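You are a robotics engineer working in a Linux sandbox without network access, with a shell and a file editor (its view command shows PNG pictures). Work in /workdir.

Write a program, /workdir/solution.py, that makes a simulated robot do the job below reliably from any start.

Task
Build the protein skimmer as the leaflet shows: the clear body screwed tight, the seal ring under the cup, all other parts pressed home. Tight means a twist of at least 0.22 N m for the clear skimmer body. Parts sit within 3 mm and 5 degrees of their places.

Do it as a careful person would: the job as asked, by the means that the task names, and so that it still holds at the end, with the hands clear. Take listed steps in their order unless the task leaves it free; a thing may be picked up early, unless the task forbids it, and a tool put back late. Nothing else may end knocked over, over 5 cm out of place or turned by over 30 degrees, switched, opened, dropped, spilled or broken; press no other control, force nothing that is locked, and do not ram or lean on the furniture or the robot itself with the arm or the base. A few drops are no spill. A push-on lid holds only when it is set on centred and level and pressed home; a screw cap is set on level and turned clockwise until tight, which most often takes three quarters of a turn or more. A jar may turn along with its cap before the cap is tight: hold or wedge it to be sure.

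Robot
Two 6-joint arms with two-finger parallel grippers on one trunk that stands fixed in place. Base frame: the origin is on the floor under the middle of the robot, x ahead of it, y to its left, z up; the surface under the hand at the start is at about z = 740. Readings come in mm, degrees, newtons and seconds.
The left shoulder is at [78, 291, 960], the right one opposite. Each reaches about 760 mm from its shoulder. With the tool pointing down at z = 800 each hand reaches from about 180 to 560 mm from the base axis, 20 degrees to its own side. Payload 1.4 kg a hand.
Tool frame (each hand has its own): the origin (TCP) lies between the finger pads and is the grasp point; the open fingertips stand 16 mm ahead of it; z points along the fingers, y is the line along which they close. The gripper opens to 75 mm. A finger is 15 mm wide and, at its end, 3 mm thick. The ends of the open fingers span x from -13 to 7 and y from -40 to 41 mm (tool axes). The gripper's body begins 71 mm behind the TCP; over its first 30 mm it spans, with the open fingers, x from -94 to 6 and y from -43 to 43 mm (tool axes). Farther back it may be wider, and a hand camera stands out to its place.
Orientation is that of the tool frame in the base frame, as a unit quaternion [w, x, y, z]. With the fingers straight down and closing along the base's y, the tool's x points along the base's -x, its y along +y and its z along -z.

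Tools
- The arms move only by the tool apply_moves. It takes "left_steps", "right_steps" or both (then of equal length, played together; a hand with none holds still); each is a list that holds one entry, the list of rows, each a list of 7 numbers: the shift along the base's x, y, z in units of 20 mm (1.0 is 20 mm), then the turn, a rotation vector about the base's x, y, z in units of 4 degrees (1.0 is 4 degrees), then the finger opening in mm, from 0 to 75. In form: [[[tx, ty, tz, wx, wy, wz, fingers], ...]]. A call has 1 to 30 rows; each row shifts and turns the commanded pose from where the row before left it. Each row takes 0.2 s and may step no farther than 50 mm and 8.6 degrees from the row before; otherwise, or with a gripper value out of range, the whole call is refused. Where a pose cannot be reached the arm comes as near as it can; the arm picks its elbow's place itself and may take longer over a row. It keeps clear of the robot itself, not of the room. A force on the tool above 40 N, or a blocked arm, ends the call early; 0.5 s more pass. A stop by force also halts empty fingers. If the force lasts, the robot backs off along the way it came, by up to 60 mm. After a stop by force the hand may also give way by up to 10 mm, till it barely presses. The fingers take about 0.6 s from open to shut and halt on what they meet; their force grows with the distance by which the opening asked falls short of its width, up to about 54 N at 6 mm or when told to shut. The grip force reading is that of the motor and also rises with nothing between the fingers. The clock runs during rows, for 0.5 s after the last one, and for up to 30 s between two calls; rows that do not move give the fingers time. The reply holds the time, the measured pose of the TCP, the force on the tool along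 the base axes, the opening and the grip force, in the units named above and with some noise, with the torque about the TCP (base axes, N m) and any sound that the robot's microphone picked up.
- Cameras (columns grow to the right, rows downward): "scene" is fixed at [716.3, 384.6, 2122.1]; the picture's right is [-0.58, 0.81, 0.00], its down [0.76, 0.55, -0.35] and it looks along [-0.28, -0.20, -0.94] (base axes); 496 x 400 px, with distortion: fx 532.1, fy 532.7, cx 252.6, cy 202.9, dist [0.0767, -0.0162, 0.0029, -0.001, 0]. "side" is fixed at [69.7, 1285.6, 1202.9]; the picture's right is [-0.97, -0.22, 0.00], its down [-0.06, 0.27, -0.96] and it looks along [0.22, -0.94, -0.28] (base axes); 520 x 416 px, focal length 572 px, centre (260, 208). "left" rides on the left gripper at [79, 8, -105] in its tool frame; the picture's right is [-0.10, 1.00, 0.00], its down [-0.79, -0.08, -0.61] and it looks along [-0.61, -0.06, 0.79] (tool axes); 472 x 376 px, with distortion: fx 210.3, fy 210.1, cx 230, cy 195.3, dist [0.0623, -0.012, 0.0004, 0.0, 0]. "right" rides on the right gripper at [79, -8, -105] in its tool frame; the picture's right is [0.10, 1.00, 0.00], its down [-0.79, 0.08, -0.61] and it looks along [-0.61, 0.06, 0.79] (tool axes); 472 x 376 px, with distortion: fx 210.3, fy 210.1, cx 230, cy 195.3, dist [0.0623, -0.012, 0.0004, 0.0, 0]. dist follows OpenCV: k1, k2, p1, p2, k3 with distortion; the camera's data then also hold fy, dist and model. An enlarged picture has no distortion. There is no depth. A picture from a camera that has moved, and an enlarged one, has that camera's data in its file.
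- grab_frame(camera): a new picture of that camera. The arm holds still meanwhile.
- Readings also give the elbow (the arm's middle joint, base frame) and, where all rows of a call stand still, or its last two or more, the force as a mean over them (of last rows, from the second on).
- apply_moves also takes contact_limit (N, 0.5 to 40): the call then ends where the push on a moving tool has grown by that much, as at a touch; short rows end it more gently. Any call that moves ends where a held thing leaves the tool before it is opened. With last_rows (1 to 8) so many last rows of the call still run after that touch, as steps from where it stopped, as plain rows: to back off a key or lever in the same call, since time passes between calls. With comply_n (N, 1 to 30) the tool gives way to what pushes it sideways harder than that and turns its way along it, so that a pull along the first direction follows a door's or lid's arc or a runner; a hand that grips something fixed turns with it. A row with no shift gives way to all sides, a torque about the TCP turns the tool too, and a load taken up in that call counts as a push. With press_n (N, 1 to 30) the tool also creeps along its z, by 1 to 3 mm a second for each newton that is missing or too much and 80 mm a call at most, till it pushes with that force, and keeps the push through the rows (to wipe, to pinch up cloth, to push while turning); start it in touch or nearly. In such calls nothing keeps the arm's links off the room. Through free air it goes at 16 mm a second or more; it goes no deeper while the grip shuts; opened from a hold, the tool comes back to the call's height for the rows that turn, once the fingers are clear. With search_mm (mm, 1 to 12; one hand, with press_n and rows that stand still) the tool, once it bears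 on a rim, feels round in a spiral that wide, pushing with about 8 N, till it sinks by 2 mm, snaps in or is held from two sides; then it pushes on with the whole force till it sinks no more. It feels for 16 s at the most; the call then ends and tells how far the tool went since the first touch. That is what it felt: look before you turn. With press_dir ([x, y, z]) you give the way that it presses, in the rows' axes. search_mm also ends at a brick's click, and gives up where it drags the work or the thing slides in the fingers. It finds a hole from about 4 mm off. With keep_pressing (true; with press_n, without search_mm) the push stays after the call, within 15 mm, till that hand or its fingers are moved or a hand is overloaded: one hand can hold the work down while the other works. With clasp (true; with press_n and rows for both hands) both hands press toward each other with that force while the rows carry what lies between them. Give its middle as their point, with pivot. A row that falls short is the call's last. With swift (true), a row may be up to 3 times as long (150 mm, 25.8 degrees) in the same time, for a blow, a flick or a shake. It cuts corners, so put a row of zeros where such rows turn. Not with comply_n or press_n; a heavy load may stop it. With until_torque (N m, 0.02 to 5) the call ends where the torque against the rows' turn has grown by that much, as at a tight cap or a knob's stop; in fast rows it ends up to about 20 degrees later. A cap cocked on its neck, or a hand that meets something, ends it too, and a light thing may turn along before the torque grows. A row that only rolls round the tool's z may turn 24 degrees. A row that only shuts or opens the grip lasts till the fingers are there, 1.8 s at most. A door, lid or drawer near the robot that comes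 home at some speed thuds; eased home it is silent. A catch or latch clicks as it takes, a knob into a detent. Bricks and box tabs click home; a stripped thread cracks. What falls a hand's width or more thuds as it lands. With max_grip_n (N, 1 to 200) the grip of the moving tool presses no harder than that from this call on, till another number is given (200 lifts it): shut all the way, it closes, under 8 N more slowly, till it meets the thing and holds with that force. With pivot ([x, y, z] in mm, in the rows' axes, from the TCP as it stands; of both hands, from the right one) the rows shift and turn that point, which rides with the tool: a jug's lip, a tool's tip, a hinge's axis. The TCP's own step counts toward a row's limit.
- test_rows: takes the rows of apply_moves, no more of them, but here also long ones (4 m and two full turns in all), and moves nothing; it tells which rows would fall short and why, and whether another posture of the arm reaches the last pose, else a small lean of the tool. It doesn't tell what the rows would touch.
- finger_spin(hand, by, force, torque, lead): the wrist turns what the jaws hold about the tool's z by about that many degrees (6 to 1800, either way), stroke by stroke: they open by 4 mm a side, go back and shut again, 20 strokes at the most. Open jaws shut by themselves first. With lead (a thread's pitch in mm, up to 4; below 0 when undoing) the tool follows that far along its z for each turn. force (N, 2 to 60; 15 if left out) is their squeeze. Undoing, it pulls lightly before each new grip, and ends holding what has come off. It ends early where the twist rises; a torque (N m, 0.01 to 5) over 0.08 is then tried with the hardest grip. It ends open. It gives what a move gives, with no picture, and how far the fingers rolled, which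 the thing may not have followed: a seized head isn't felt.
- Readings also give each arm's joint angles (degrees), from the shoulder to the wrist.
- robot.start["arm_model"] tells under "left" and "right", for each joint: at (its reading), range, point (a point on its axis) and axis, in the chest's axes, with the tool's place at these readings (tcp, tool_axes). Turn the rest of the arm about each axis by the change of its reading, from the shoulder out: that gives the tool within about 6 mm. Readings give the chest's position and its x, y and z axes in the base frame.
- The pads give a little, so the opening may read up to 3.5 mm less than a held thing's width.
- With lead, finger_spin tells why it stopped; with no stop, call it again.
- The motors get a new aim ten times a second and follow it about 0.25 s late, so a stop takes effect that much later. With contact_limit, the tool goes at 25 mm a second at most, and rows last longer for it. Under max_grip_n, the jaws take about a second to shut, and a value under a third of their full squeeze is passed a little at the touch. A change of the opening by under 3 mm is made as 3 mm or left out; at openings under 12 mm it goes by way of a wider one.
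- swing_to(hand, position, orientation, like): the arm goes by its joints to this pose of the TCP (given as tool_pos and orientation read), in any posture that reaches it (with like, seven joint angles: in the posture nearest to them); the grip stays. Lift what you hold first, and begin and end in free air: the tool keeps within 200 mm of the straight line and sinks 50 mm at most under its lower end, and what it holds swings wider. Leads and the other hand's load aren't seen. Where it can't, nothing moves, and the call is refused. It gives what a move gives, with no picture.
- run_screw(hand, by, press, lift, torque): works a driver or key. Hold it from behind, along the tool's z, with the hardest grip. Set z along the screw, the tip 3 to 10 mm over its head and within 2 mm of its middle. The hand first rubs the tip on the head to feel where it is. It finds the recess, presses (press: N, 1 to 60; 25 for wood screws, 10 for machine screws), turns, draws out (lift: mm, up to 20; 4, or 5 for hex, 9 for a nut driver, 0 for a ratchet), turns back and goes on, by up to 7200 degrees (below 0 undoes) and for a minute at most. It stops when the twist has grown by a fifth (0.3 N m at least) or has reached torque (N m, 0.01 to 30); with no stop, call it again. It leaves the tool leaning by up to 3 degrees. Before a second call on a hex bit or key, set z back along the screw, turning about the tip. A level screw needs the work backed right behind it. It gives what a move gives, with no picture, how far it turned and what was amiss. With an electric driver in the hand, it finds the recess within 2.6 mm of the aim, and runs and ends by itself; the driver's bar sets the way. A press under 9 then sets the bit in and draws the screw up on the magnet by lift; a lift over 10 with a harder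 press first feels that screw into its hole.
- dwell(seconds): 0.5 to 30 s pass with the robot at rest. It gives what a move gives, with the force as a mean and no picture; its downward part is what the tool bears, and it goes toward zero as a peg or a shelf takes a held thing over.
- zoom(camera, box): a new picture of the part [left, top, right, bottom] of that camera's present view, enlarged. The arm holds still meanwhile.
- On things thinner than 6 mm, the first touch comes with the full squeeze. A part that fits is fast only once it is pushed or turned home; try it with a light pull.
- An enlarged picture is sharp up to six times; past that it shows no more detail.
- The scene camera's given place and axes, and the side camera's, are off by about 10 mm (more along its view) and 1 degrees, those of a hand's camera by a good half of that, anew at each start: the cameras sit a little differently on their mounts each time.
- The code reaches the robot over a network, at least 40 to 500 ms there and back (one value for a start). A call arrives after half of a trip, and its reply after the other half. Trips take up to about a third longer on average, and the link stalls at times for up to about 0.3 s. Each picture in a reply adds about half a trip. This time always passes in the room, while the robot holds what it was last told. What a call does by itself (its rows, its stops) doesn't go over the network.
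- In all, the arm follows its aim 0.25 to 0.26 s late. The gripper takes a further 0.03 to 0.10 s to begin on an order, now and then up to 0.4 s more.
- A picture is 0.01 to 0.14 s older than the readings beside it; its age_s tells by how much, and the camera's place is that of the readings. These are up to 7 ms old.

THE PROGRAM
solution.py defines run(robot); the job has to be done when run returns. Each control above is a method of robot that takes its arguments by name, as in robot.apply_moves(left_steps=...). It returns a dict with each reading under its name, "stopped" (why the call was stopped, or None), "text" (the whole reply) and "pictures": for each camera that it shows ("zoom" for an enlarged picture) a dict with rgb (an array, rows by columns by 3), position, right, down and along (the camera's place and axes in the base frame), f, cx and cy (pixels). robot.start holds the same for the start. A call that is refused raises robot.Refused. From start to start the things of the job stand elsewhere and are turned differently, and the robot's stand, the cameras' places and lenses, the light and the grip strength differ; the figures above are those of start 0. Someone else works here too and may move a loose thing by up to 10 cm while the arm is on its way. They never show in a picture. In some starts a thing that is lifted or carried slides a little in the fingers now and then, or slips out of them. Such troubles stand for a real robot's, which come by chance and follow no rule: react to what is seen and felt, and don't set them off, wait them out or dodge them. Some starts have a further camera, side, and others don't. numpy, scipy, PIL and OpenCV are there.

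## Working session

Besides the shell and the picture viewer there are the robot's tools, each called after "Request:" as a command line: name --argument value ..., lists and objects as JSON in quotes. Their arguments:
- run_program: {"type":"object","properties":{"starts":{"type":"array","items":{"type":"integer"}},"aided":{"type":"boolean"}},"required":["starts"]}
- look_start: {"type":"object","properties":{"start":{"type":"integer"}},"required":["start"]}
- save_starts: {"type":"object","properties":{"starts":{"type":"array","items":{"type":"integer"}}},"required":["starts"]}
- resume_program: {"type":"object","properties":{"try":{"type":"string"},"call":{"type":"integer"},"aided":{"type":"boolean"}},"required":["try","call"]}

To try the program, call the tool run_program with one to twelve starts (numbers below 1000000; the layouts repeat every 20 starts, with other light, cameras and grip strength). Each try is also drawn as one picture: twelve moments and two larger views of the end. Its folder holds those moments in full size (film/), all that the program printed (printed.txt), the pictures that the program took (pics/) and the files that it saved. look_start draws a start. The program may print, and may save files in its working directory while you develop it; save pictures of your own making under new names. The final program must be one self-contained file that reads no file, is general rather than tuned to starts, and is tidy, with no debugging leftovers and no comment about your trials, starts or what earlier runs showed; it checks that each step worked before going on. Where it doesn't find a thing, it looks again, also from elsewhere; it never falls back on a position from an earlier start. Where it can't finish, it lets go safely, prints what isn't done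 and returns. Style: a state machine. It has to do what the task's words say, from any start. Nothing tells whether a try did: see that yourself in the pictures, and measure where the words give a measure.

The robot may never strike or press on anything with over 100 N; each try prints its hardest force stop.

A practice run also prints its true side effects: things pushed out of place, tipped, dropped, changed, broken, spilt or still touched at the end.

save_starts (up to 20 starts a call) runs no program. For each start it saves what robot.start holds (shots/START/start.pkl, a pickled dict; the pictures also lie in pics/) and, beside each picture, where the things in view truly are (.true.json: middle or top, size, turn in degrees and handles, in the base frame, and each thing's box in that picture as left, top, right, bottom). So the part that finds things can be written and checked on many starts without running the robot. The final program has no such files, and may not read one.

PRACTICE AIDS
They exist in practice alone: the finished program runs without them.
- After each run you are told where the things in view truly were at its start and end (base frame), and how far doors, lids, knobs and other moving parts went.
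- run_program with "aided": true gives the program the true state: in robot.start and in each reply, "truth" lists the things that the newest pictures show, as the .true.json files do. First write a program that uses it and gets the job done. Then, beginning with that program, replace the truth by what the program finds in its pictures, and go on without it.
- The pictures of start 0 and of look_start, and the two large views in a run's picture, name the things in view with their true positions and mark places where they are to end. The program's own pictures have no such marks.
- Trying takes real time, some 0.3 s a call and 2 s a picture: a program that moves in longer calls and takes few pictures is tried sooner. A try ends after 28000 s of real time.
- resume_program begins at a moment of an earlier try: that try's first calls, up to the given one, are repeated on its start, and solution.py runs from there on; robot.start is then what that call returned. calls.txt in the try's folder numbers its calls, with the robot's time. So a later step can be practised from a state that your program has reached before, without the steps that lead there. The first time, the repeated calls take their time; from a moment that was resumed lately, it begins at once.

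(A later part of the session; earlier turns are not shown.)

```bash
cd /workdir && cat src/g_arm.py src/h_eyes.py
```

```text
# ------------------------------------------------------------------ moving an arm


class Trouble(Exception):
    """A step did not go as it should."""


def reported_pose(reply, side):
    return pose(reply[side + "_tool_pos"], Rotation.from_quat(np.roll(reply[side + "_orientation"], -1)).as_matrix())


class Friction:
    """Learns how far each joint stays behind its command: a bias, and a band on either side of it."""
    SCATTER = vec(0.07, 0.12, 0.15, 0.13, 0.1, 0.12) * DEG

    def __init__(self):
        self.values = np.c_[np.zeros(6), vec(0.2, 0.45, 0.65, 0.5, 0.3, 0.3) * DEG]
        self.P = np.tile(np.diag([0.6, 0.2]) ** 2, (6, 1, 1)) * DEG ** 2

    def lag(self, sense):
        return self.values[:, 0] + sense * self.values[:, 1]

    def forget(self, change):
        """Bias and band change with the posture."""
        self.P += np.diag([0.3, 0.1]) ** 2 * DEG ** 2 * min(1.0, np.abs(change).max())

    def learn(self, sense, lag):
        H = np.c_[np.ones(6), sense]
        self.P[:, 0, 0] += (0.4 * self.SCATTER) ** 2
        PH = np.einsum("jab,jb->ja", self.P, H)
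        K = PH / ((PH * H).sum(1) + self.SCATTER ** 2)[:, None]
        self.values += K * (lag - self.lag(sense))[:, None]
        self.values[:, 1] = np.maximum(self.values[:, 1], 0.1 * DEG)
        self.P -= K[:, :, None] * PH[:, None]


class Arm:
    """One arm. It is steered joint by joint, so that friction and softness can be allowed for."""
    STIFFNESS = vec(80, 80, 80, 16, 10, 10) * 1000  # N mm for a radian
    LINK_BALLS = 11  # the last of its spheres, which fill the links

    def __init__(self, robot, belief, side):
        self.robot, self.side = robot, side
        self.sign = 1 if side == "left" else -1
        self.command = reported_pose(robot.start, side)
        self.command_known = False
        self.linkage = Linkage(belief, side, joints(side, self.command))
        self.fingers = Part(belief, "fingers")
        self.fingers.put(self.T, self.linkage)
        self.friction, self.sense = Friction(), np.zeros(6)
        self.opening, self.held, self.held_width = 75.0, None, 0.0
        self.heard = ""
        self.read(robot.start)

    @property
    def T(self):
        return self.linkage.T

    @property
    def q(self):
        return self.linkage.q

    def read(self, reply):
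        q = joints(self.side, reported_pose(reply, self.side))
        self.friction.forget(q - self.q)
        self.linkage.advance(q)
        self.width = reply[self.side + "_width"]
        self.force = np.array(reply.get(self.side + "_mean force", reply[self.side + "_ft_force"]))
        self.torque = np.array(reply[self.side + "_ft_torque"])
        self.fingers.shape = finger_shape(self.width)

    def balls(self, q, opening=None, laden=True):
        """Spheres that fill the arm, and what it holds, at some joint readings: centres and radii."""
        T, points, axes = self.linkage.chain(q)
        hand = hand_balls(round(self.width if opening is None else opening))
        if self.held and laden:
            load = skin(self.held.name)
            hand = np.vstack([hand, np.c_[at(self.held.local, load[:, :3]), load[:, 3]]])
        shoulder, elbow, knuckle, wrist = (points[..., k, :] for k in (1, 2, 3, 4))
        motor = wrist + 0.2 * (knuckle - wrist)
        links = [(shoulder + s * (elbow - shoulder), 50) for s in (0.4, 0.7, 1.0)]
        links += [(elbow + s * (knuckle - elbow), 58 - 18 * s) for s in (0.2, 0.4, 0.6, 0.8, 1.0)]
        links += [(wrist, 38), (motor + 50 * axes[..., 4, :], 35), (motor + 78 * axes[..., 4, :], 35)]
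        centres = np.concatenate([at(T, hand[:, :3]), np.stack([centre for centre, _ in links], -2)], -2)
        return centres, np.r_[hand[:, 3], [radius for _, radius in links]]

    def bulk(self, q=None):
        """The arm as a thing in the way."""
        return Thing([Balls(*self.balls(self.q if q is None else q))], np.eye(4))

    def send(self, commands, stride=45.0, **options):
        """Plays commanded joint angles as rows, each at most `stride` long. Tells whether all of them ran."""
        poses, last = [], joints(self.side, self.command)
        for q in np.clip(commands, JOINT_LOW + 0.4 * DEG, JOINT_HIGH - 0.4 * DEG):
            for n in itertools.count(1):
                steps = forward(self.side, np.linspace(last, q, n + 1))
                distance, angle = gap(steps[:-1], steps[1:])
                if distance.max() < stride and angle.max() < min(8.0, 2 + stride / 5) * DEG:
                    break
            poses += list(steps[1:])
            last = q
        for first in range(0, len(poses), 30):
            rows = []
            for T in poses[first:first + 30]:
                twist = twist_between(self.command, T, self.command[:3, 3])
                rows.append([*(twist[:3] / 20).tolist(), *(twist[3:] / (4 * DEG)).tolist(), self.opening])
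                self.command = T
            if not self.follow_up(self.robot.apply_moves(**{self.side + "_steps": [rows]}, **options), options):
                return False
        return True

    def follow_up(self, reply, options):
        """Takes in the reply to a move, and raises Trouble where it ended in a way that was not asked for."""
        self.read(reply)
        self.heard += reply.get("heard", "")
        short = "out of reach" in reply["text"]
        if reply["stopped"] or short or "press_n" in options:
            self.command, self.command_known = forward(self.side, self.q + self.friction.lag(0)), False
        slack = self.held and self.width < self.held_width - 0.4 * min(self.held_width, 12)
        if slack or self.held and "left the tool" in (reply["stopped"] or ""):
            self.lose()
        if short or reply["stopped"] and not options.keys() & {"contact_limit", "until_torque", "search_mm"}:
            raise Trouble(f"the {self.side} arm was stopped: {reply['stopped'] or 'out of reach'}")
        return not reply["stopped"]

    def lose(self):
        part, self.held = self.held, None
        part.forget()
        raise Trouble(f"the {part.name} has slipped out of the fingers")

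    def pin_command(self):
        """Makes the commanded pose known again, by commanding it outright."""
        if not self.command_known:
            quaternion = np.roll(Rotation.from_matrix(self.command[:3, :3]).as_quat(), 1)
            self.follow_up(self.robot.swing_to(
                hand=self.side, position=self.command[:3, 3].tolist(), orientation=quaternion.tolist()), {})
            self.command_known = True

    def travel(self, route):
        """Goes through free air by way of some joint readings, with a short halt at each."""
        self.send([q + self.friction.lag(0) for q in route for _ in range(2)][:-1], 32.0 if self.held else 45.0)
        self.sense = np.zeros(6)
        self.pin_command()

    def grip(self, opening, **options):
        self.opening = float(opening)
        self.send([joints(self.side, self.command)] * 2, **options)

    def yield_to(self, q, force, point):
        """How far the commands must lie beyond the joints for the tool to press on a point with a force."""
        _, points, axes = self.linkage.chain(q)
        return cross(axes, point - points) @ force / self.STIFFNESS

    def trace(self, poses, force=np.zeros(3), point=np.zeros(3), stride=45.0, **options):
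        """Takes the tool through true poses, one a row, pressing on a point with a force."""
        commands, last = [], self.q
        for q, force in zip(self.linkage.solve(np.array(poses)), np.broadcast_to(force, (len(poses), 3))):
            moves = np.abs(q - last) > 0.12 * DEG
            self.sense, last = np.where(moves, np.sign(q - last), self.sense), np.where(moves, q, last)
            commands.append(q + self.friction.lag(self.sense) + self.yield_to(q, force, point))
        return self.send(commands, stride, **options)

    def glide(self, goal, step=8.0, **options):
        """Takes the tool straight to a true pose."""
        distance, angle = gap(self.T, goal)
        n = max(1, math.ceil(distance / step), math.ceil(angle / (step / 3 * DEG)))
        return self.trace([blend(self.T, goal, k / n) for k in range(1, n + 1)], **options)

    def miss(self, goal, point, onward):
        """How far the tool is off a pose at a point: across a direction, with its turn added, and along it."""
        twist = twist_between(self.T, goal, point)
        return vec(norm(cross(twist[:3], onward)) + 0.4 * norm(twist[3:]) / DEG, abs(twist[:3] @ onward))

    def settle(self, goal, point, onward, tolerance, tries=3):
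        """Eases the tool into a pose, with each joint at the edge of its friction, ready to go onward."""
        q = self.linkage.solve(goal)
        run_up = q - self.linkage.solve(shifted(goal, -4 * onward))
        self.sense = np.where(run_up < 0, -1.0, 1.0)
        run_up = self.sense * np.maximum(np.abs(run_up), 0.3 * DEG)
        for _ in range(tries):
            back, ahead = q - run_up + self.friction.lag(-self.sense), q + self.friction.lag(self.sense)
            self.send([back + s * (ahead - back) for s in (0, 0, 0.3, 0.55, 0.72, 0.85, 0.94, 1)])
            self.friction.learn(self.sense, ahead - self.q)
            if (self.miss(goal, point, onward) < tolerance).all():
                break
# ------------------------------------------------------------------ looking

SEEN, MISSING, HIDDEN = "seen", "missing", "hidden"
FINEST = 0.2  # mm to a pixel; the shapes are not known any better


class Camera(Frame):
    def __init__(self, robot, belief, name, arm=None):
        self.robot, self.name, self.arm = robot, name, arm
        self.whole = View(robot.start["pictures"][name])
        self.bend = (robot.start["pictures"][name].get("dist", [0.0]))[0]
        T = arm.T @ inv(reported_pose(robot.start, name)) @ self.whole.T if arm else self.whole.T
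        super().__init__(belief, T, arm and arm.linkage)
        self.loosen((4, 4, 8) if arm else (10, 10, 18), (0.6 if arm else 1.0) * DEG, T[:3, :3])

    def lens(self, T=None):
        """The whole view, for reckoning, from where the camera is or would be."""
        self.whole.T = self.T if T is None else T
        return self.whole

    def picture(self, pixels=None, least=1 / 6):
        """The whole picture, or the enlarged part of it that holds some pixels."""
        if pixels is None:
            return self.robot.grab_frame(camera=self.name)["pictures"][self.name]
        whole = self.whole
        out = (pixels - whole.centre) / whole.f
        pixels = whole.centre + whole.f * out * (1 + self.bend * np.minimum((out ** 2).sum(1, keepdims=True), 2))
        low, high = pixels.min(0).clip(0, whole.size), pixels.max(0).clip(0, whole.size)
        size = whole.size * np.clip(((high - low) / whole.size).max(), least, 1)
        corner = ((low + high - size) / 2).clip(0, whole.size - size)
        return self.robot.zoom(camera=self.name, box=np.r_[corner, corner + size].round().astype(int).tolist())[
            "pictures"]["zoom"]

    def view(self, points=None, margin=0.0):
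        """A new view: the whole one, or one of some points with a margin in mm around them."""
        if points is None:
            view = View(self.picture(), self.whole.table)
        else:
            around = self.T[:3, :2] @ np.array([(1, 1, -1, -1), (1, -1, 1, -1)]) * margin
            pixels = self.lens().project(points[:, None] + around.T).reshape(-1, 2)
            least = max(1 / 6, FINEST * self.whole.f / norm(points.mean(0) - self.T[:3, 3]))
            view = View(self.picture(pixels, least), self.whole.table)
        view.T = self.T
        return view


class Eyes:
    """Fits the things that are expected to the pictures, and hands the results to the filter."""

    def __init__(self, robot, belief, parts, arms):
        self.belief, self.parts, self.arms = belief, parts, arms
        self.cameras = {name: Camera(robot, belief, name, arms.get(name)) for name in robot.start["pictures"]}

    def scenery(self, eye, without=()):
        """All that may hide something from an eye."""
        things = [part for part in self.parts.values() if part.known] + [TRUNK]
        for arm in self.arms.values():
            centres, radii = arm.balls(arm.q, laden=False)
            outer = (radii > 12.6) & (norm(centres - eye) > radii + 45)
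            things += [arm.fingers, Thing([Balls(centres[outer], radii[outer])], np.eye(4))]
        return [thing for thing in things if thing not in without]

    def sight(self, view, camera, part, group=None):
        """Looks for a part where it should be in a view; or for a group of parts that shares its error."""
        view.T = camera.T
        others = self.scenery(view.origin, group or [part])
        thing = Thing(part.shape, part.T) if group is None else merged(group)
        outline = Outline(view, thing, [thing] + others)
        if len(outline) < 14:
            return HIDDEN
        pivot = outline.points().mean(0)
        H, S = part.doubt(camera, pivot)
        pixel = norm(pivot - view.origin) / view.f
        across = 0.12 + 0.25 * pixel + (3.0 if group else 0.0)
        along = across + 0.004 * norm(pivot - view.origin)
        noise = spreads((across, across, along), 0.3 * DEG, turn_onto(EZ, unit(pivot - view.origin)))
        S = S + noise @ noise.T
        best = None
        for fit in attempts(view, thing, others, outline, np.linalg.cholesky(S), pivot):
            if best is None or fit.support - fit.surprise / 200 > best.support - best.surprise / 200:
                best = fit
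            if best.support > 0.7 and best.surprise < 20:
                break
        if best.support < 0.42 or best.surprise > 40:
            return MISSING if len(outline) > 30 else HIDDEN
        self.belief.learn(H, S, best.twist, best.covariance)
        return SEEN

    def look(self, name, parts, points=None, margin=15.0):
        """Takes a picture of some points, or else of some parts, and looks for the parts in it in turn."""
        camera = self.cameras[name]
        if points is None:
            points = np.vstack([at(part.T, part.corners()) for part in parts])
        view = camera.view(points, margin)
        return {part.name: self.sight(view, camera, part) for part in parts}

    def glance(self, name, lost=False):
        """Looks for everything in a whole picture; first for all of it together if the camera's pose is `lost`."""
        camera = self.cameras[name]
        view = camera.view()
        parts = [part for part in self.parts.values() if part.known and part.name != "leaflet"]
        loose = [part for part in parts if not part.parent]
        if lost and not (loose and self.sight(view, camera, loose[0], loose) == SEEN):
            return {}
        parts.sort(key=lambda part: norm(part.middle - view.origin) / np.ptp(part.corners(), axis=0).max())
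        return {part.name: self.sight(view, camera, part) for part in parts}

    def likeliest(self, name, part, poses):
        """Which of some poses of a part suits a camera's picture best; the first has the benefit of the doubt."""
        view = self.cameras[name].view(at(np.array(poses), part.corners()).reshape(-1, 3), 8.0)
        others = self.scenery(view.origin, [part])
        supports = np.array([Fit(view, Thing(part.shape, T), others, spreads(1.5, 3 * DEG), T[:3, 3],
                                 reaches=(12, 6, 3)).support for T in poses])
        supports[0] += 0.15
        return poses[supports.argmax()]

    def overview(self, name):
        """A view of the whole work area by a fixed camera, stitched from enlarged pictures."""
        camera = self.cameras[name]
        lens = camera.lens()
        area = np.stack(np.meshgrid(np.arange(150.0, 900, 40), np.arange(-740.0, 750, 40), [TABLE]), -1).reshape(-1, 3)
        pixels = lens.project(area)
        pixels = pixels[lens.shows(pixels)]
        across = math.ceil(norm(lens.origin - vec(450, 0, TABLE)) / lens.f / 1.2)
        size = lens.size / across
        tiles = [camera.picture(np.array([cell * size - 4, (cell + 1) * size + 4]))
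                 for cell in np.unique(pixels // size, axis=0)]
        view = View(stitched(camera.picture(), tiles))
        view.T = camera.T
        return view

    def finds_on(self, name, part, parent, place):
        """Whether a camera sees a part at a place on another."""
        if parent.known:
            part.put(parent.T @ pose(place), parent)
            part.loosen((2, 2, 1), 2 * DEG)
            part.found = True
            if self.look(name, [part])[part.name] == SEEN:
                return True
            part.forget()
        return False

    def finds_on_table(self, name, part, search):
        """Searches a camera's view for a part that rests on the table, and makes sure by a closer look."""
        camera = self.cameras[name]
        search.view.T = camera.T
        for score, T in search.find(part.name, self.scenery(camera.T[:3, 3]))[:3]:
            if score < 0.22:
                break
            part.stand(T, 60, 20 * DEG)
            part.pin(part.T, part.middle, (2, 2, 25), 2 * DEG, camera.T[:3, :3], camera)
            if self.look(name, [part])[part.name] != MISSING:
                return True
            part.forget()
        return False


def merged(things):
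    """Several things as one."""
    shape = []
    for thing in things:
        for solid in map(copy.copy, thing.shape):
            solid.place = thing.T @ solid.place
            shape.append(solid)
    return Thing(shape, np.eye(4))
```

```bash
cd /workdir && cat src/a_geom.py src/c_shapes.py
```

```text
"""Builds the protein skimmer with two soft arms.

The parts are known by their shapes. Their outlines are fitted to the pictures, and one Kalman filter
turns these fits into the poses of the parts and the errors of the arms and cameras. A state machine
(see Assembly) picks each part, lines it up by sight, presses or screws it home and checks the result.
"""
import collections
import contextlib
import copy
import functools
import heapq
import itertools
import math
from typing import NamedTuple, Optional

import cv2
import numpy as np
from scipy.spatial import ConvexHull
from scipy.spatial.distance import cdist
from scipy.spatial.transform import Rotation

# ------------------------------------------------------------------ geometry
# Lengths are in mm, angles in radians, poses are 4 x 4 matrices; most functions also take stacks of them.

DEG = math.pi / 180
TABLE = 740.0
EX, EY, EZ = np.eye(3)
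LEVEL = np.array([1.0, 1.0, 0.0])


def vec(*values):
    return np.array(values, float)


def norm(v):
    return np.sqrt(np.einsum("...i,...i", v, v))


def unit(v):
    return v / np.maximum(norm(v), 1e-12)[..., None]


def cross(a, b):
    return np.stack([a[..., 1] * b[..., 2] - a[..., 2] * b[..., 1],
                     a[..., 2] * b[..., 0] - a[..., 0] * b[..., 2],
                     a[..., 0] * b[..., 1] - a[..., 1] * b[..., 0]], -1)


def wrap(angle):
    return (angle + math.pi) % (2 * math.pi) - math.pi


def heading(angle):
    return np.stack([np.cos(angle), np.sin(angle), 0 * angle], -1)


def azimuth(v):
    return np.arctan2(v[..., 1], v[..., 0])


def angle_between(a, b):
    return np.arctan2(norm(cross(a, b)), (a * b).sum(-1))


def rot(turn):
    return cv2.Rodrigues(np.array(turn, float))[0]


def rotvec(R):
    return Rotation.from_matrix(R[..., :3, :3]).as_rotvec()


def turn_onto(a, b):
    """The shortest rotation that takes direction a to direction b."""
    across = cross(a, b)
    if norm(across) < 1e-9:
        across = cross(a, vec(0.6, 0.8, 0) if abs(a[2]) > 0.5 else EZ)
    return rot(unit(across) * angle_between(a, b))


def pose(p=(0, 0, 0), R=np.eye(3)):
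    T = np.zeros(np.broadcast_shapes(np.shape(p)[:-1], R.shape[:-2]) + (4, 4))
    T[..., :3, :3], T[..., :3, 3], T[..., 3, 3] = R, p, 1
    return T


def spin(axis, angle):
    """The pose that is turned about the x, y or z axis (0, 1 or 2)."""
    T = np.zeros(np.shape(angle) + (4, 4)) + np.eye(4)
    i, j = (axis + 1) % 3, (axis + 2) % 3
    T[..., i, i] = T[..., j, j] = np.cos(angle)
    T[..., j, i], T[..., i, j] = np.sin(angle), -np.sin(angle)
    return T


def inv(T):
    R = np.swapaxes(T[..., :3, :3], -1, -2)
    return pose(-(R @ T[..., :3, 3:])[..., 0], R)


def at(T, points):
    """Where points that are given in the frame T lie."""
    points = np.asarray(points, float)
    if points.ndim == 1:
        return T[..., :3, :3] @ points + T[..., :3, 3]
    return points @ np.swapaxes(T[..., :3, :3], -1, -2) + T[..., None, :3, 3]


def shifted(T, shift):
    return pose(T[..., :3, 3] + shift, T[..., :3, :3])


def turned(T, R, about):
    return pose(about - R @ about, R) @ T


def twisted(T, twist, about):
    """T turned about a point by the last three values, and shifted by the first three."""
    return shifted(turned(T, rot(twist[3:]), about), twist[:3])


def twist_between(A, B, about):
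    """The twist about a point that takes pose A to pose B."""
    step = B @ inv(A)
    return np.r_[at(step, about) - about, rotvec(step)]


def moved_pivot(old, new):
    """The matrix that restates a twist about one point as a twist about another."""
    M = np.eye(6)
    M[:3, 3:] = cross(np.eye(3), new - old).T
    return M


def standing(x, y, z=TABLE, yaw=0.0):
    return pose((x, y, z)) @ spin(2, yaw)


def blend(A, B, s):
    return twisted(A, s * twist_between(A, B, A[:3, 3]), A[:3, 3])


def gap(A, B):
    """Distance and angle between two poses."""
    return norm(A[..., :3, 3] - B[..., :3, 3]), norm(rotvec(B @ inv(A)))


def tool_pose(p, facing, lean):
    """A tool pose with level jaws, the fingers leaning from straight down toward `facing`."""
    return pose(p) @ spin(2, facing) @ spin(1, math.pi - lean)


# ------------------------------------------------------------------ kinematics
# Joints: shoulder yaw, three pitches, wrist yaw, roll.

SHOULDER = {"left": vec(60, 300, 960), "right": vec(60, -300, 960)}
SHOULDER_OUT, UPPER_ARM, FOREARM, WRIST_LINK = 20.0, 264.0, (245.0, 60.0), 74.0
WRIST_IN_TOOL = vec(-44, 0, -166.3)
JOINT_LOW = vec(-140, -88, 2, -88, -88, -118) * DEG
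JOINT_HIGH = vec(140, 118, 175, 88, 88, 118) * DEG


def chain(side, q):
    """The tool's pose, a point on each joint's axis, and these axes."""
    q = np.moveaxis(q, -1, 0)
    turret = pose(SHOULDER[side]) @ spin(2, q[0])
    upper = turret @ pose((SHOULDER_OUT, 0, 0)) @ spin(1, q[1])
    fore = upper @ pose((0, 0, UPPER_ARM)) @ spin(1, q[2] - math.pi / 2)
    link = fore @ pose((FOREARM[0], 0, FOREARM[1])) @ spin(1, q[3] - math.pi / 2)
    wrist = link @ pose((0, 0, -WRIST_LINK)) @ spin(0, q[4])
    hand = wrist @ spin(2, -q[5]) @ spin(1, math.pi)
    frames = (turret, upper, fore, link, wrist, hand)
    points = np.stack([frame[..., :3, 3] for frame in frames], -2)
    axes = np.stack([frame[..., :3, k] for frame, k in zip(frames, (2, 1, 1, 1, 0, 2))], -2)
    return hand @ pose(-WRIST_IN_TOOL), points, axes


def forward(side, q):
    return chain(side, q)[0]


def jacobian(side, q):
    """Shift (rows 0 to 2) and turn (rows 3 to 5) of the tool for each joint."""
    T, points, axes = chain(side, q)
    return np.vstack([cross(axes, T[:3, 3] - points).T, axes.T])


def joints(side, T):
    """Joint angles for a tool pose, without regard to their limits; the elbow is straight if it lies too far."""
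    w = at(T, WRIST_IN_TOOL) - SHOULDER[side]
    yaw = azimuth(w)
    R = spin(2, -yaw) @ T
    swing = np.arcsin(np.clip(R[..., 1, 2], -1, 1))
    pitch = np.arctan2(-R[..., 0, 2], -R[..., 2, 2])
    R = spin(0, -swing) @ spin(1, -pitch) @ R
    out = norm(w[..., :2]) - SHOULDER_OUT + WRIST_LINK * np.sin(pitch)
    up = w[..., 2] + WRIST_LINK * np.cos(pitch)
    fore = math.hypot(*FOREARM)
    c = np.clip((out ** 2 + up ** 2 - UPPER_ARM ** 2 - fore ** 2) / (2 * UPPER_ARM * fore), -1, 1)
    bend = np.arccos(c)
    shoulder = np.arctan2(out, up) - np.arctan2(fore * np.sin(bend), UPPER_ARM + fore * c)
    elbow = bend + math.atan2(FOREARM[1], FOREARM[0])
    return np.stack([yaw, shoulder, elbow, wrap(pitch + math.pi - shoulder - elbow), swing,
                     np.arctan2(R[..., 1, 0], -R[..., 0, 0])], -1)


def joint_room(q):
    """How far the nearest joint is from its limit, or the elbow from being stretched."""
    return np.minimum(np.minimum(q - JOINT_LOW, JOINT_HIGH - q).min(-1), (q[..., 2] - 26 * DEG) / 2)
# ------------------------------------------------------------------ the parts
# Each round part has its origin in the middle of the end that goes down, and z along its axis.

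PUMP_X, DRAIN_X = -66.1, 68.1
RING_X, TUBE_X = -30.0, 52.0

SHAPES = {
    "base": [
        box(WHITE, (-92, -49.8, 0), (92, 49.8, 12.2), 2.2),
        Lathe(WHITE, [(0, 12.2), (39, 12.2), (39, 33.4), (33.5, 33.4), (33.5, 43.8), (32.2, 45.1), (30.2, 45.1),
                      (30.2, 33.7), (9.8, 33.7), (9.8, 48), (5, 48), (5, 60.8), (3.6, 62.2), (0, 62.2)]),
        Lathe(WHITE, [(0, 12.2), (14, 12.2), (14, 44.1), (11.7, 44.1), (10.4, 42.7), (10.4, 28), (0, 28)],
              pose((DRAIN_X, 0, 0))),
        Lathe(WHITE, [(0, 34), (10, 34), (10, 55), (0, 55)], pose((0, 0, 23)) @ spin(1, 90 * DEG), fitted=False),
        box(BLACK, (-90, -24.9, 12), (-42.2, 24.9, 50.1), 4.4),
        Lathe(GREY, [(0, 50.2), (9, 50.2), (9, 66), (5.45, 66), (4.25, 64.7), (4.25, 51), (0, 51)],
              pose((PUMP_X, 0, 0)))],
    "holder": [
        box(WOOD, (-75, -38, 0), (75, 38, 10)),
        box(WOOD, (-63, 9, 10), (3, 14.5, 19), fitted=False),
        box(WOOD, (-63, -14.5, 10), (3, -9, 19), fitted=False),
        Lathe(WOOD, [(5.3, 10), (11.7, 10), (11.7, 28), (5.3, 28)], pose((TUBE_X, 0, 0)))],
    "leaflet": [
        Block(WHITE, [(x, y, z) for x in (-210, 210) for y, z in ((-96.3, 0), (-96.3, 2), (52, 266), (54, 265))]),
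        box(WHITE, (-210, -94, 0), (210, 97.5, 2))],
    "plate": [Lathe(RED, [(5.3, 0), (27, 0), (28, 1.2), (28, 4), (9, 4), (9, 20), (5.3, 20)])],
    "body": [
        Lathe(WHITE, [(34.3, 0), (39, 0), (39, 12.7), (34.3, 12.7)]),
        Lathe(WHITE, [(19, 112), (24.5, 112), (24.5, 117), (19, 117)]),
        Lathe(CLEAR, [(0, 12.7), (37.3, 12.7), (37.3, 42), (19.1, 100), (18.3, 112), (18.3, 135), (0, 135)])],
    "ring": [Lathe(BLACK, [(22 + 2.1 * math.sin(a), 2 - 2.1 * math.cos(a))
                           for a in np.arange(22.5, 360, 45) * DEG])],
    "cup": [
        Lathe(RED, [(18.6, 0), (24.1, 0), (24.1, 14.5), (18.6, 14.5)]),
        Lathe(MILKY, [(0, 14.5), (29.5, 14.5), (29.5, 61.6), (26.45, 61.6), (26.45, 17.5), (0, 17.5)])],
    "lid": [Lathe(RED, [(0, 0), (25.6, 0), (25.6, 6.6), (29.5, 6.6), (29.5, 9.3), (6.5, 9.3), (6.5, 26), (0, 26)])],
    "pipe": [Lathe(GREY, [(7.5, 0), (10, 0), (10, 115), (7.5, 115)])],
    "knob": [Lathe(RED, [(10.3, 0.6), (14, 0.6), (14, 25.3), (12.5, 26.8), (0, 26.8), (0, 16), (10.3, 16)])],
    "tube": [Lathe(BLUE, [(2, 0), (3.9, 0), (3.9, 100), (2, 100)])],
    "muffler": [
        Lathe(WHITE, [(4.3, 14), (4.3, 1.2), (5.5, 0), (11.5, 0), (13, 1.5), (13, 38.1), (0, 38.1), (0, 14)]),
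        Lathe(BLACK, [(0, 38.1), (13, 38.1), (13, 40.6), (11.6, 42), (0, 42)])],
}

# The slants of the axis, in degrees from upright, at which a thing can rest on the table; the usual one first.
RESTS = {"base": (0,), "holder": (0,), "leaflet": (0,), "plate": (0, 140, 180), "body": (99.7, 0), "ring": (0,),
         "cup": (0, 95, 180), "lid": (0, 144, 180), "pipe": (0, 90), "knob": (0, 90, 180), "tube": (90,),
         "muffler": (90, 0, 180)}
ROUND = [name for name, shape in SHAPES.items() if all(isinstance(solid, Lathe) for solid in shape)]


def profile(name):
    return np.vstack([solid.a for solid in SHAPES[name]])


def middle(name):
    return EZ * (profile(name)[:, 1].max() / 2 if name in ROUND else 20.0)


def resting(name, slant, yaw=0.0, spot=(0.0, 0.0)):
    """The pose of a thing that rests on the table with its middle over a spot."""
    T = spin(2, yaw) @ spin(1, slant * DEG)
    lowest = (profile(name) @ vec(-abs(T[2, 0]), T[2, 2])).min() if slant else 0.0
    return shifted(T, vec(*spot, TABLE - lowest) - at(T, middle(name)) * LEVEL)


def finger_shape(opening):
    shape = [box(FINGER, (-94, -48, -101), (6, 48, -66), fitted=False)]
    for sign in (1, -1):
        tip, knee, root, rail = ([(x, sign * (opening / 2 + y), z) for x in xs for y in ys] for z, xs, ys in (
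            (16, (-5.2, 6.7), (-0.4, 2.3)), (-9, (-26.5, 6.3), (0.05, 7)),
            (-50, (-66.5, 6.5), (3.5, 23.8)), (-68, (-100, 6.5), (3.5, 24.5))))
        shape += [Block(FINGER, tip + knee, rounded=True), Block(FINGER, knee + root, rounded=True),
                  Block(FINGER, root + rail, fitted=False)]
    return shape


@functools.cache
def hand_balls(opening):
    """Spheres (x, y, z, radius) in the tool's frame that fill the fingers, the gripper and the camera."""
    balls = [(x, y, -83, 17) for x in (-88, -62, -36, -10) for y in (-30, 0, 30)]
    balls += [(-44, 0, z, 32) for z in (-115, -145, -175, -190)]
    balls += [(x, 0, -127, 13) for x in (0, 22, 44, 66)] + [(88, 0, -122, 27)]
    for z, flare, thick in ((14.6, -6.4, 2.8), (8, -12, 4), (0, -19, 5.3), (-9, -26.5, 7), (-19, -36, 11),
                            (-32, -49, 16.5), (-47, -64, 23), (-62, -92, 25)):
        r = thick / 2
        across = np.linspace(flare + r, 6.6 - r, 2 + int((6.6 - flare - thick) / max(7.0, thick)))
        balls += [(x, sign * (opening / 2 + r), z, r) for x in across for sign in (1, -1)]
    return np.array(balls)


@functools.cache
def skin(name):
    """Small spheres strewn over the edges of a part's hull."""
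    points = Thing(SHAPES[name], None).corners()
    ends = points[ConvexHull(points).simplices]
    strewn = np.vstack([ends + s * (np.roll(ends, 1, 1) - ends) for s in np.arange(0, 1, 0.1)]).reshape(-1, 3)
    strewn = strewn[np.unique(np.round(strewn / 11), axis=0, return_index=True)[1]]
    return np.c_[strewn, np.full(len(strewn), 2.0)]


TRUNK = Thing([box(BLACK, (-80, -445, 800), (165, 445, 866), fitted=False),
               box(BLACK, (-80, -50, 866), (30, 50, 1900), fitted=False)], np.eye(4))
```

```bash
cd /workdir && cat src/f_belief.py src/z_dev.py tmp/job.py tmp/sub.py tmp/plan.py
```

```text
# ------------------------------------------------------------------ what is believed about poses


class Belief:
    """A Kalman filter over small corrections to everything that is not known exactly."""

    def __init__(self):
        self.P = np.zeros((0, 0))
        self.members = []

    def enlist(self, member, count):
        self.P = np.pad(self.P, (0, count))
        self.members.append(member)
        return slice(len(self.P) - count, len(self.P))

    def learn(self, H, S, mean, covariance):
        """Takes in that H times the corrections, expected to vary by S, has this mean and covariance."""
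        K = np.linalg.solve(S, H @ self.P).T
        self.P -= K @ (S - covariance) @ K.T
        self.P = (self.P + self.P.T) / 2
        for member in self.members:
            member.correct(K[member.slots] @ mean)

    def measure(self, H, values, noise):
        self.learn(H, H @ self.P @ H.T + np.diag(np.square(noise)), values, 0.0)

    def restate(self, slots, rows):
        """Replaces some corrections by linear combinations of all."""
        A = np.eye(len(self.P))
        A[slots] = rows
        self.P = A @ self.P @ A.T


class Frame:
    """A pose that is known only roughly. It rides on its parent, if it has one."""

    def __init__(self, belief, T, parent=None):
        self.belief = belief
        self.slots = belief.enlist(self, 6)
        self.put(T, parent)

    @property
    def T(self):
        return self.parent.T @ self.local if self.parent else self.local

    def put(self, T, parent=None):
        """Sets the pose anew, as exact in the parent's frame."""
        self.parent, self.local = parent, inv(parent.T) @ T if parent else T
        self.belief.P[self.slots] = self.belief.P[:, self.slots] = 0

    def correct(self, step):
        self.local = self.local @ pose(step[:3], rot(step[3:]))

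    def own_slope(self, pivot):
        T = self.T
        return moved_pivot(T[:3, 3], pivot) @ np.kron(np.eye(2), T[:3, :3])

    def slope(self, pivot):
        """The twist of this frame about a pivot for each of the filter's corrections."""
        J = self.parent.slope(pivot) if self.parent else np.zeros((6, len(self.belief.P)))
        J[:, self.slots] += self.own_slope(pivot)
        return J

    def loosen(self, shift, turn, axes=np.eye(3), pivot=None):
        """Allows for an unseen move."""
        B = np.linalg.solve(self.own_slope(self.T[:3, 3] if pivot is None else pivot), spreads(shift, turn, axes))
        self.belief.P[self.slots, self.slots] += B @ B.T

    def hand_over(self, parent):
        """From now on it rides on another parent, or on none."""
        T = self.T
        J = self.slope(T[:3, 3]) - (parent.slope(T[:3, 3]) if parent else 0)
        self.belief.restate(self.slots, np.linalg.solve(self.own_slope(T[:3, 3]), J))
        self.parent, self.local = parent, inv(parent.T) @ T if parent else T

    def doubt(self, other, pivot):
        """The slope and the covariance of this frame's twist against another frame."""
        H = self.slope(pivot) - (other.slope(pivot) if other else 0)
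        return H, H @ self.belief.P @ H.T

    def pin(self, T, pivot, shift, turn, axes=np.eye(3), other=None):
        """Takes in that this frame is at T, within these spreads along and about some axes."""
        A = np.kron(np.eye(2), axes.T)
        self.belief.measure(A @ self.doubt(other, pivot)[0], A @ twist_between(self.T, T, pivot),
                            np.diag(spreads(shift, turn)))


class Part(Frame, Thing):
    """A thing of the job, or one that stands in the way."""

    def __init__(self, belief, name):
        Frame.__init__(self, belief, np.eye(4))
        self.name, self.shape = name, SHAPES.get(name)
        self.found = False

    @property
    def known(self):
        return self.found and (not isinstance(self.parent, Part) or self.parent.known)

    def forget(self):
        self.put(self.T)
        self.found = False

    @property
    def middle(self):
        return at(self.T, middle(self.name))

    @property
    def slant(self):
        return angle_between(self.axis, EZ) / DEG

    def rest_pose(self):
        """The pose in which it would come to rest on the table from where it is."""
        slant = min(RESTS[self.name], key=lambda s: abs(s - self.slant))
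        model = resting(self.name, slant, azimuth(self.axis), self.middle[:2])
        T = turned(self.T, turn_onto(self.axis, model[:3, 2]), self.middle)
        return shifted(T, at(model, middle(self.name)) - self.middle)

    def stand(self, T, shift, turn):
        """It has been found resting on the table at about T."""
        self.put(T)
        self.put(self.rest_pose())
        self.found = True
        self.jostle(shift, turn)

    def jostle(self, shift, turn):
        """Allows for an unseen move along the table."""
        spins = self.name not in ROUND or abs(self.axis[2]) < 0.99
        self.loosen((shift, shift, 0.1), (0.1 * DEG, 0.1 * DEG, turn if spins else 0.1 * DEG), pivot=self.middle)


class Linkage:
    """Where an arm truly is at given joint readings. Its errors: the joints' zeros, the place and tilt of
    its root, the sag of four joints under the hand's weight, and a rest that wanders as the arm moves."""
    ZEROS, SHIFT, TILT, SAG, WANDER = slice(0, 6), slice(6, 9), slice(9, 12), slice(12, 16), slice(16, 22)
    WANDER_SPREAD = np.r_[[2.0] * 3, [0.4 * DEG] * 3]
    HAND_MIDDLE = vec(-40, 0, -100)

    def __init__(self, belief, side, q):
        self.belief, self.side = belief, side
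        self.slots = belief.enlist(self, 22)
        self.errors = np.zeros(22)
        self.errors[self.SAG] = vec(2, 2, 9, 12) * DEG
        usual = joints(side, tool_pose(SHOULDER[side] + vec(340, 0, -80), 0.0, 0.0))
        self.usual_levers = 0.0
        self.usual_levers = self.levers(usual)
        B = np.diag(np.r_[vec(1.5, 2.5, 2.5, 5, 4, 4) * DEG, [7] * 3, [DEG] * 3, vec(4, 4, 5, 6) * DEG,
                          self.WANDER_SPREAD])
        B[self.SHIFT, self.ZEROS] = -jacobian(side, usual)[:3] @ B[self.ZEROS, self.ZEROS]
        belief.P[self.slots, self.slots] = B @ B.T
        self.q, self.T = q, self.chain(q)[0]

    def levers(self, q):
        T, points, axes = chain(self.side, q)
        arms = at(T, self.HAND_MIDDLE)[..., None, :] - points[..., 1:5, :]
        return cross(axes[..., 1:5, :], arms)[..., 2] / -1000 - self.usual_levers

    def joint_errors(self, q):
        errors = self.errors[self.ZEROS] + 0 * q
        errors[..., 1:5] += self.errors[self.SAG] * self.levers(q)
        return errors

    def root(self):
        return twisted(np.eye(4), self.errors[6:12], SHOULDER[self.side])

    def chain(self, q):
        """The tool's true pose, a point on each joint's axis, and these axes."""
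        T, points, axes = chain(self.side, q + self.joint_errors(q))
        root, wander = self.root(), self.errors[self.WANDER]
        T = root @ T
        return pose(T[..., :3, 3] + wander[:3], rot(wander[3:]) @ T[..., :3, :3]), at(root, points), axes @ root[:3, :3].T

    def solve(self, T):
        """The joint readings at which the tool truly is at T."""
        wander = self.errors[self.WANDER]
        true = joints(self.side, inv(self.root()) @ pose(T[..., :3, 3] - wander[:3], rot(-wander[3:]) @ T[..., :3, :3]))
        q = true - self.errors[self.ZEROS]
        for _ in range(2):
            q = true - self.joint_errors(q)
        return q

    def advance(self, q):
        """Takes in new joint readings."""
        before, self.q, self.T = self.T, q, self.chain(q)[0]
        distance, angle = gap(before, self.T)
        kept = math.exp(-distance / 400 - angle / (70 * DEG))
        wander = np.arange(len(self.belief.P))[self.slots][self.WANDER]
        self.belief.P[wander] *= kept
        self.belief.P[:, wander] *= kept
        self.belief.P[wander, wander] += (1 - kept ** 2) * self.WANDER_SPREAD ** 2
        self.errors[self.WANDER] *= kept
        self.T = self.chain(q)[0]

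    def correct(self, step):
        self.errors += step
        self.T = self.chain(self.q)[0]

    def slope(self, pivot):
        T, points, axes = self.chain(self.q)
        by_joint = np.vstack([cross(axes, pivot - points).T, axes.T])
        J = np.zeros((6, len(self.belief.P)))
        J[:, self.slots] = np.hstack([by_joint, moved_pivot(SHOULDER[self.side], pivot),
                                      by_joint[:, 1:5] * self.levers(self.q), moved_pivot(T[:3, 3], pivot)])
        return J
# ---- development wrapper (not in the final program)
import pickle, time, io, os, traceback
np.set_printoptions(precision=2, suppress=True, linewidth=200, legacy="1.25")
RESUME = None
STOP_AT = None
#OPTIONS
LOG = {"calls": [], "sights": [], "states": []}
COUNT = [0]
TRUTH = {}
NAMES={'skimmer base':'base','black seal ring':'ring','red bubble plate':'plate','clear skimmer body':'body','collection cup':'cup','red cup lid':'lid','grey drain pipe':'pipe','red level knob':'knob','blue air tube':'tube','white air muffler':'muffler','skimmer parts holder':'holder'}
_print = print
def print(*a, **k):
    def f(x):
        if isinstance(x, (float, np.floating)): return "%.2f" % x
        if isinstance(x, tuple): return "(" + ", ".join(str(f(y)) for y in x) + ")"
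        return x
    with open("trace.txt", "a") as out: _print("[%d]" % COUNT[0], *map(f, a), file=out)
    if a and isinstance(a[0], str) and (":" in a[0] or a[0].startswith("The")): _print("[%d]" % COUNT[0], *map(f, a))

class Recorder:
    def __init__(self, robot):
        self._robot, self.start, self.Refused = robot, robot.start, robot.Refused
    def __getattr__(self, name):
        if name.startswith("_"): raise AttributeError(name)
        def call(**kw):
            reply = getattr(self._robot, name)(**kw)
            COUNT[0] += 1
            slim = {k: v for k, v in reply.items() if k != "pictures"}
            slim["pictures"] = {c: {k: v for k, v in p.items() if k != "rgb"} for c, p in reply.get("pictures", {}).items()}
            LOG["calls"].append((COUNT[0], name, kw, slim))
            for t in reply.get("truth") or []:
                if t["name"] in NAMES: TRUTH[NAMES[t["name"]]] = t
            if name not in ("zoom", "grab_frame"):
                side = kw.get("hand") or ("left" if "left_steps" in kw else "right")
                rows = kw.get(side + "_steps", [[]])[0]
                extra = {k: v for k, v in reply.items() if "sound" in k or "heard" in k}
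                print("   ~", name[:5], side[0], len(rows), "t%.0f" % reply["time_s"], np.array(reply[side + "_tool_pos"]), "F", np.array(reply[side + "_ft_force"]),
                      "M", np.array(reply[side + "_ft_torque"]), "w", reply[side + "_width"], reply[side + "_grasp_force"], (reply["stopped"] or "")[:70], extra or "", [l for l in reply["text"].split("\n") if "out of reach" in l or "felt" in l] or "")
            return reply
        return call

class _P(pickle.Pickler):
    def persistent_id(self, o):
        if isinstance(o, type) and globals().get(o.__name__) is o and o.__module__ == Assembly.__module__: return ("class", o.__name__)
        if isinstance(o, Recorder): return ("robot", 0)
        if isinstance(o, np.ndarray) and o.ndim == 3 and o.size > 100000: return ("none", 0)
        if isinstance(o, list):
            for n, s in SHAPES.items():
                if o is s: return ("shape", n)
def _load(data, robot):
    class U(pickle.Unpickler):
        def persistent_load(self, i):
            return {"class": lambda: globals()[i[1]], "robot": lambda: robot, "none": lambda: None, "shape": lambda: SHAPES[i[1]]}[i[0]]()
    return U(io.BytesIO(data)).load()

_fits = []
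_Fit_init = Fit.__init__
def _fit(self, *a, **k):
    _Fit_init(self, *a, **k); _fits.append(self)
Fit.__init__ = _fit
_sight = Eyes.sight
def _logged_sight(self, view, camera, part, *a, **k):
    del _fits[:]
    C, T0 = camera.T.copy(), part.T.copy()
    world = [(p.name, p.T.copy(), 0) for p in self.parts.values() if p.known and p is not part] + [("fingers", m.fingers.T.copy(), m.width) for m in self.arms.values() if m.fingers is not part]
    result = _sight(self, view, camera, part, *a, **k)
    best = max(_fits, key=lambda f: f.support - f.surprise / 200) if _fits else None
    group = bool(a and a[0] or k.get("group"))
    if best is not None:
        LOG["sights"].append(dict(call=COUNT[0], world=world, cam=camera.name, part=part.name, group=group, result=result, C=C, T0=T0, T=best.T, width=self.arms[camera.name].width if camera.name in self.arms else 0,
                                  support=best.support, surprise=best.surprise, count=best.count))
        _seen.append("%s%s%s %.2f/%.0f/%d/%.1f" % ("*" if group else "", part.name, "" if result == SEEN else "!" + result, best.support, best.surprise, best.count, norm(best.twist[:3])))
    else: _seen.append(part.name + "-")
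    return result
_seen = []
Eyes.sight = _logged_sight
def _wrap_look(name):
    inner = getattr(Eyes, name)
    def outer(self, cam, *a, **k):
        del _seen[:]
        r = inner(self, cam, *a, **k)
        print("   o", name, cam, "; ".join(_seen))
        return r
    setattr(Eyes, name, outer)
for _n in ("look", "glance"): _wrap_look(_n)

JOB = [None]
_follow = Arm.follow_up
def _follow_up(self, reply, options):
    try: return _follow(self, reply, options)
    finally:
        job = JOB[0]
        if job and job.part and job.part.name in SEATS and self is job.arm and job.misfit()[0] < 8 and job.misfit()[1] < 30: print("        misfit", job.misfit())
Arm.follow_up = _follow_up
class _Stop(BaseException): pass
def _wrap_state(name):
    inner = getattr(Assembly, name)
    @functools.wraps(inner)
    def outer(self, *a):
        JOB[0] = self
        buf = io.BytesIO(); _P(buf).dump(self)
        part = self.part.name if self.part else ""
        LOG["states"].append((COUNT[0], name, part, buf.getvalue()))
        if TRUTH and part in TRUTH and name not in ("reach", "close_in"):
            t, b = TRUTH[part], TRUTH.get("base", {})
            print("   truth", t["centre"], t["tilt"], t["yaw"], t["foot_top_z"], "base", b.get("centre"), b.get("yaw"), b.get("tilt"))
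        print("==", name, part, self.arm.side if self.arm else "", "wall %.0f cpu %.0f" % (time.time() - T0[0], time.process_time()), self.misfit() if part in SEATS else "")
        if STOP_AT and STOP_AT(self, name, part): raise _Stop
        return inner(self, *a)
    setattr(Assembly, name, outer)
for _n in "survey calibrate choose reach close_in grasp set_down line_up press screw set_on regrip tamp slip_on release recover finish give_up put_by explore feel".split():
    if hasattr(Assembly, _n): _wrap_state(_n)
T0 = [time.time()]

def run(robot):
    robot = Recorder(robot)
    try:
        if RESUME:
            log = pickle.load(open("/workdir/runs/%s/log.pkl" % RESUME[0], "rb"))
            call, state, _, data = [s for s in log["states"] if s[0] == RESUME[1] and (len(RESUME) < 3 or s[1] == RESUME[2])][0]
            COUNT[0] = call
            job = _load(data, robot)
            job.run(getattr(job, state))
        else:
            Assembly(robot).run()
    except _Stop:
        pass
    except Exception:
        _print(traceback.format_exc())
    finally:
        pickle.dump(LOG, open("log.pkl", "wb"))
        _print("wall %.0f cpu %.0f calls %d" % (time.time() - T0[0], time.process_time(), COUNT[0]))
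exec(open('/workdir/exp/dev.py').read())
import io
np.set_printoptions(precision=2, suppress=True, linewidth=200, legacy="1.25")
def load_job(run, call, state=None):
    log = run_log(run)
    c, st, part, data = [s for s in log["states"] if s[0] == call and (state is None or s[1] == state)][0]
    class U(pickle.Unpickler):
        def persistent_load(self, i):
            return {"class": lambda: globals()[i[1]], "robot": lambda: None, "none": lambda: None, "shape": lambda: SHAPES[i[1]]}[i[0]]()
    return U(io.BytesIO(data)).load()
def sub(f,a,b,n=1):
    f='/workdir/src/'+f if '/' not in f else f
    s=open(f).read(); assert s.count(a)>=1,(f,a); open(f,'w').write(s.replace(a,b) if n==0 else s.replace(a,b,n))
def between(f,a,b,new):
    f='/workdir/src/'+f
    s=open(f).read(); i=s.index(a); j=s.index(b,i+1) if b else len(s); open(f,'w').write(s[:i]+new+s[j:])
exec(open('/workdir/exp/dev.py').read())
class R: pass
def setup(s):
    robot=R(); robot.start=pickle.load(open(f'shots/{s}/start.pkl','rb'))
    B=Belief(); parts={n:Part(B,n) for n in SHAPES}; arms={h:Arm(robot,B,h) for h in SHOULDER}
    f=f'tmp/lay{s}.pkl'
    if not os.path.exists(f):
        v=View(pickle.load(open(f'tmp/mos{s}.pkl','rb'))); S=Search(v); W=[]; found={}
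        for n in ('leaflet','base','holder','body','muffler','lid','plate','knob','cup','pipe'):
            r=S.find(n,W); found[n]=r[0][1] if r and r[0][0]>.3 else true_things(survey_truth(s).values())[n].T; W.append(Thing(SHAPES[n],found[n]))
        found['ring']=found['holder']@pose((RING_X,0,19)); found['tube']=found['holder']@pose((TUBE_X,0,10))
        pickle.dump((found,S.near_edge()),open(f,'wb'))
    found,edge=pickle.load(open(f,'rb'))
    for n,T in found.items():
        if n in('ring','tube'): parts[n].put(T); parts[n].found=True
        else: parts[n].stand(T,1,DEG)
    P=Planner(parts,arms); P.near_edge=edge
    for a in arms.values(): a.linkage.advance(joints(a.side,tool_pose((150,520*a.sign,1020),-15*a.sign*DEG,22*DEG)))
    return parts,arms,P
def desc(m,part):
    T=part.T@m.hold; return '%s%d%s'%(m.side[0].upper(),round(angle_between(-m.hold[:3,2],EZ)/DEG),'m%d'%m.grasp.height if m.grasp.makeshift else '')
if __name__=='__main__':
  for s in map(int,sys.argv[1:]):
    parts,arms,P=setup(s); t0=time.time(); names=list(SEATS)
    m=P.base_move(names); out=['edge %d cost %.0f'%(P.near_edge,P.cost)]
    if m: out.append(desc(m,parts['base'])+'->(%d,%d,%d)'%(*m.goal[:2,3],azimuth(m.goal[:3,0])/DEG)); parts['base'].put(m.goal)
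    out.append('%.0fs'%(time.time()-t0))
    for n in names:
        o=n+':'
        for k in range(5):
            try: m=P.next_move(n)
            except Trouble as e: o+='FAIL'; break
            if k==0: o+='[%.0f]'%P.cost
            o+=desc(m,parts[n])+('>' if m.goal is not None else '')
            if m.goal is None: break
            parts[n].put(m.goal)
        parts[n].put(home_pose(n,parts['base'].T)); out.append(o)
    print(s,'%.0fs'%(time.time()-t0),*out,flush=True)
```

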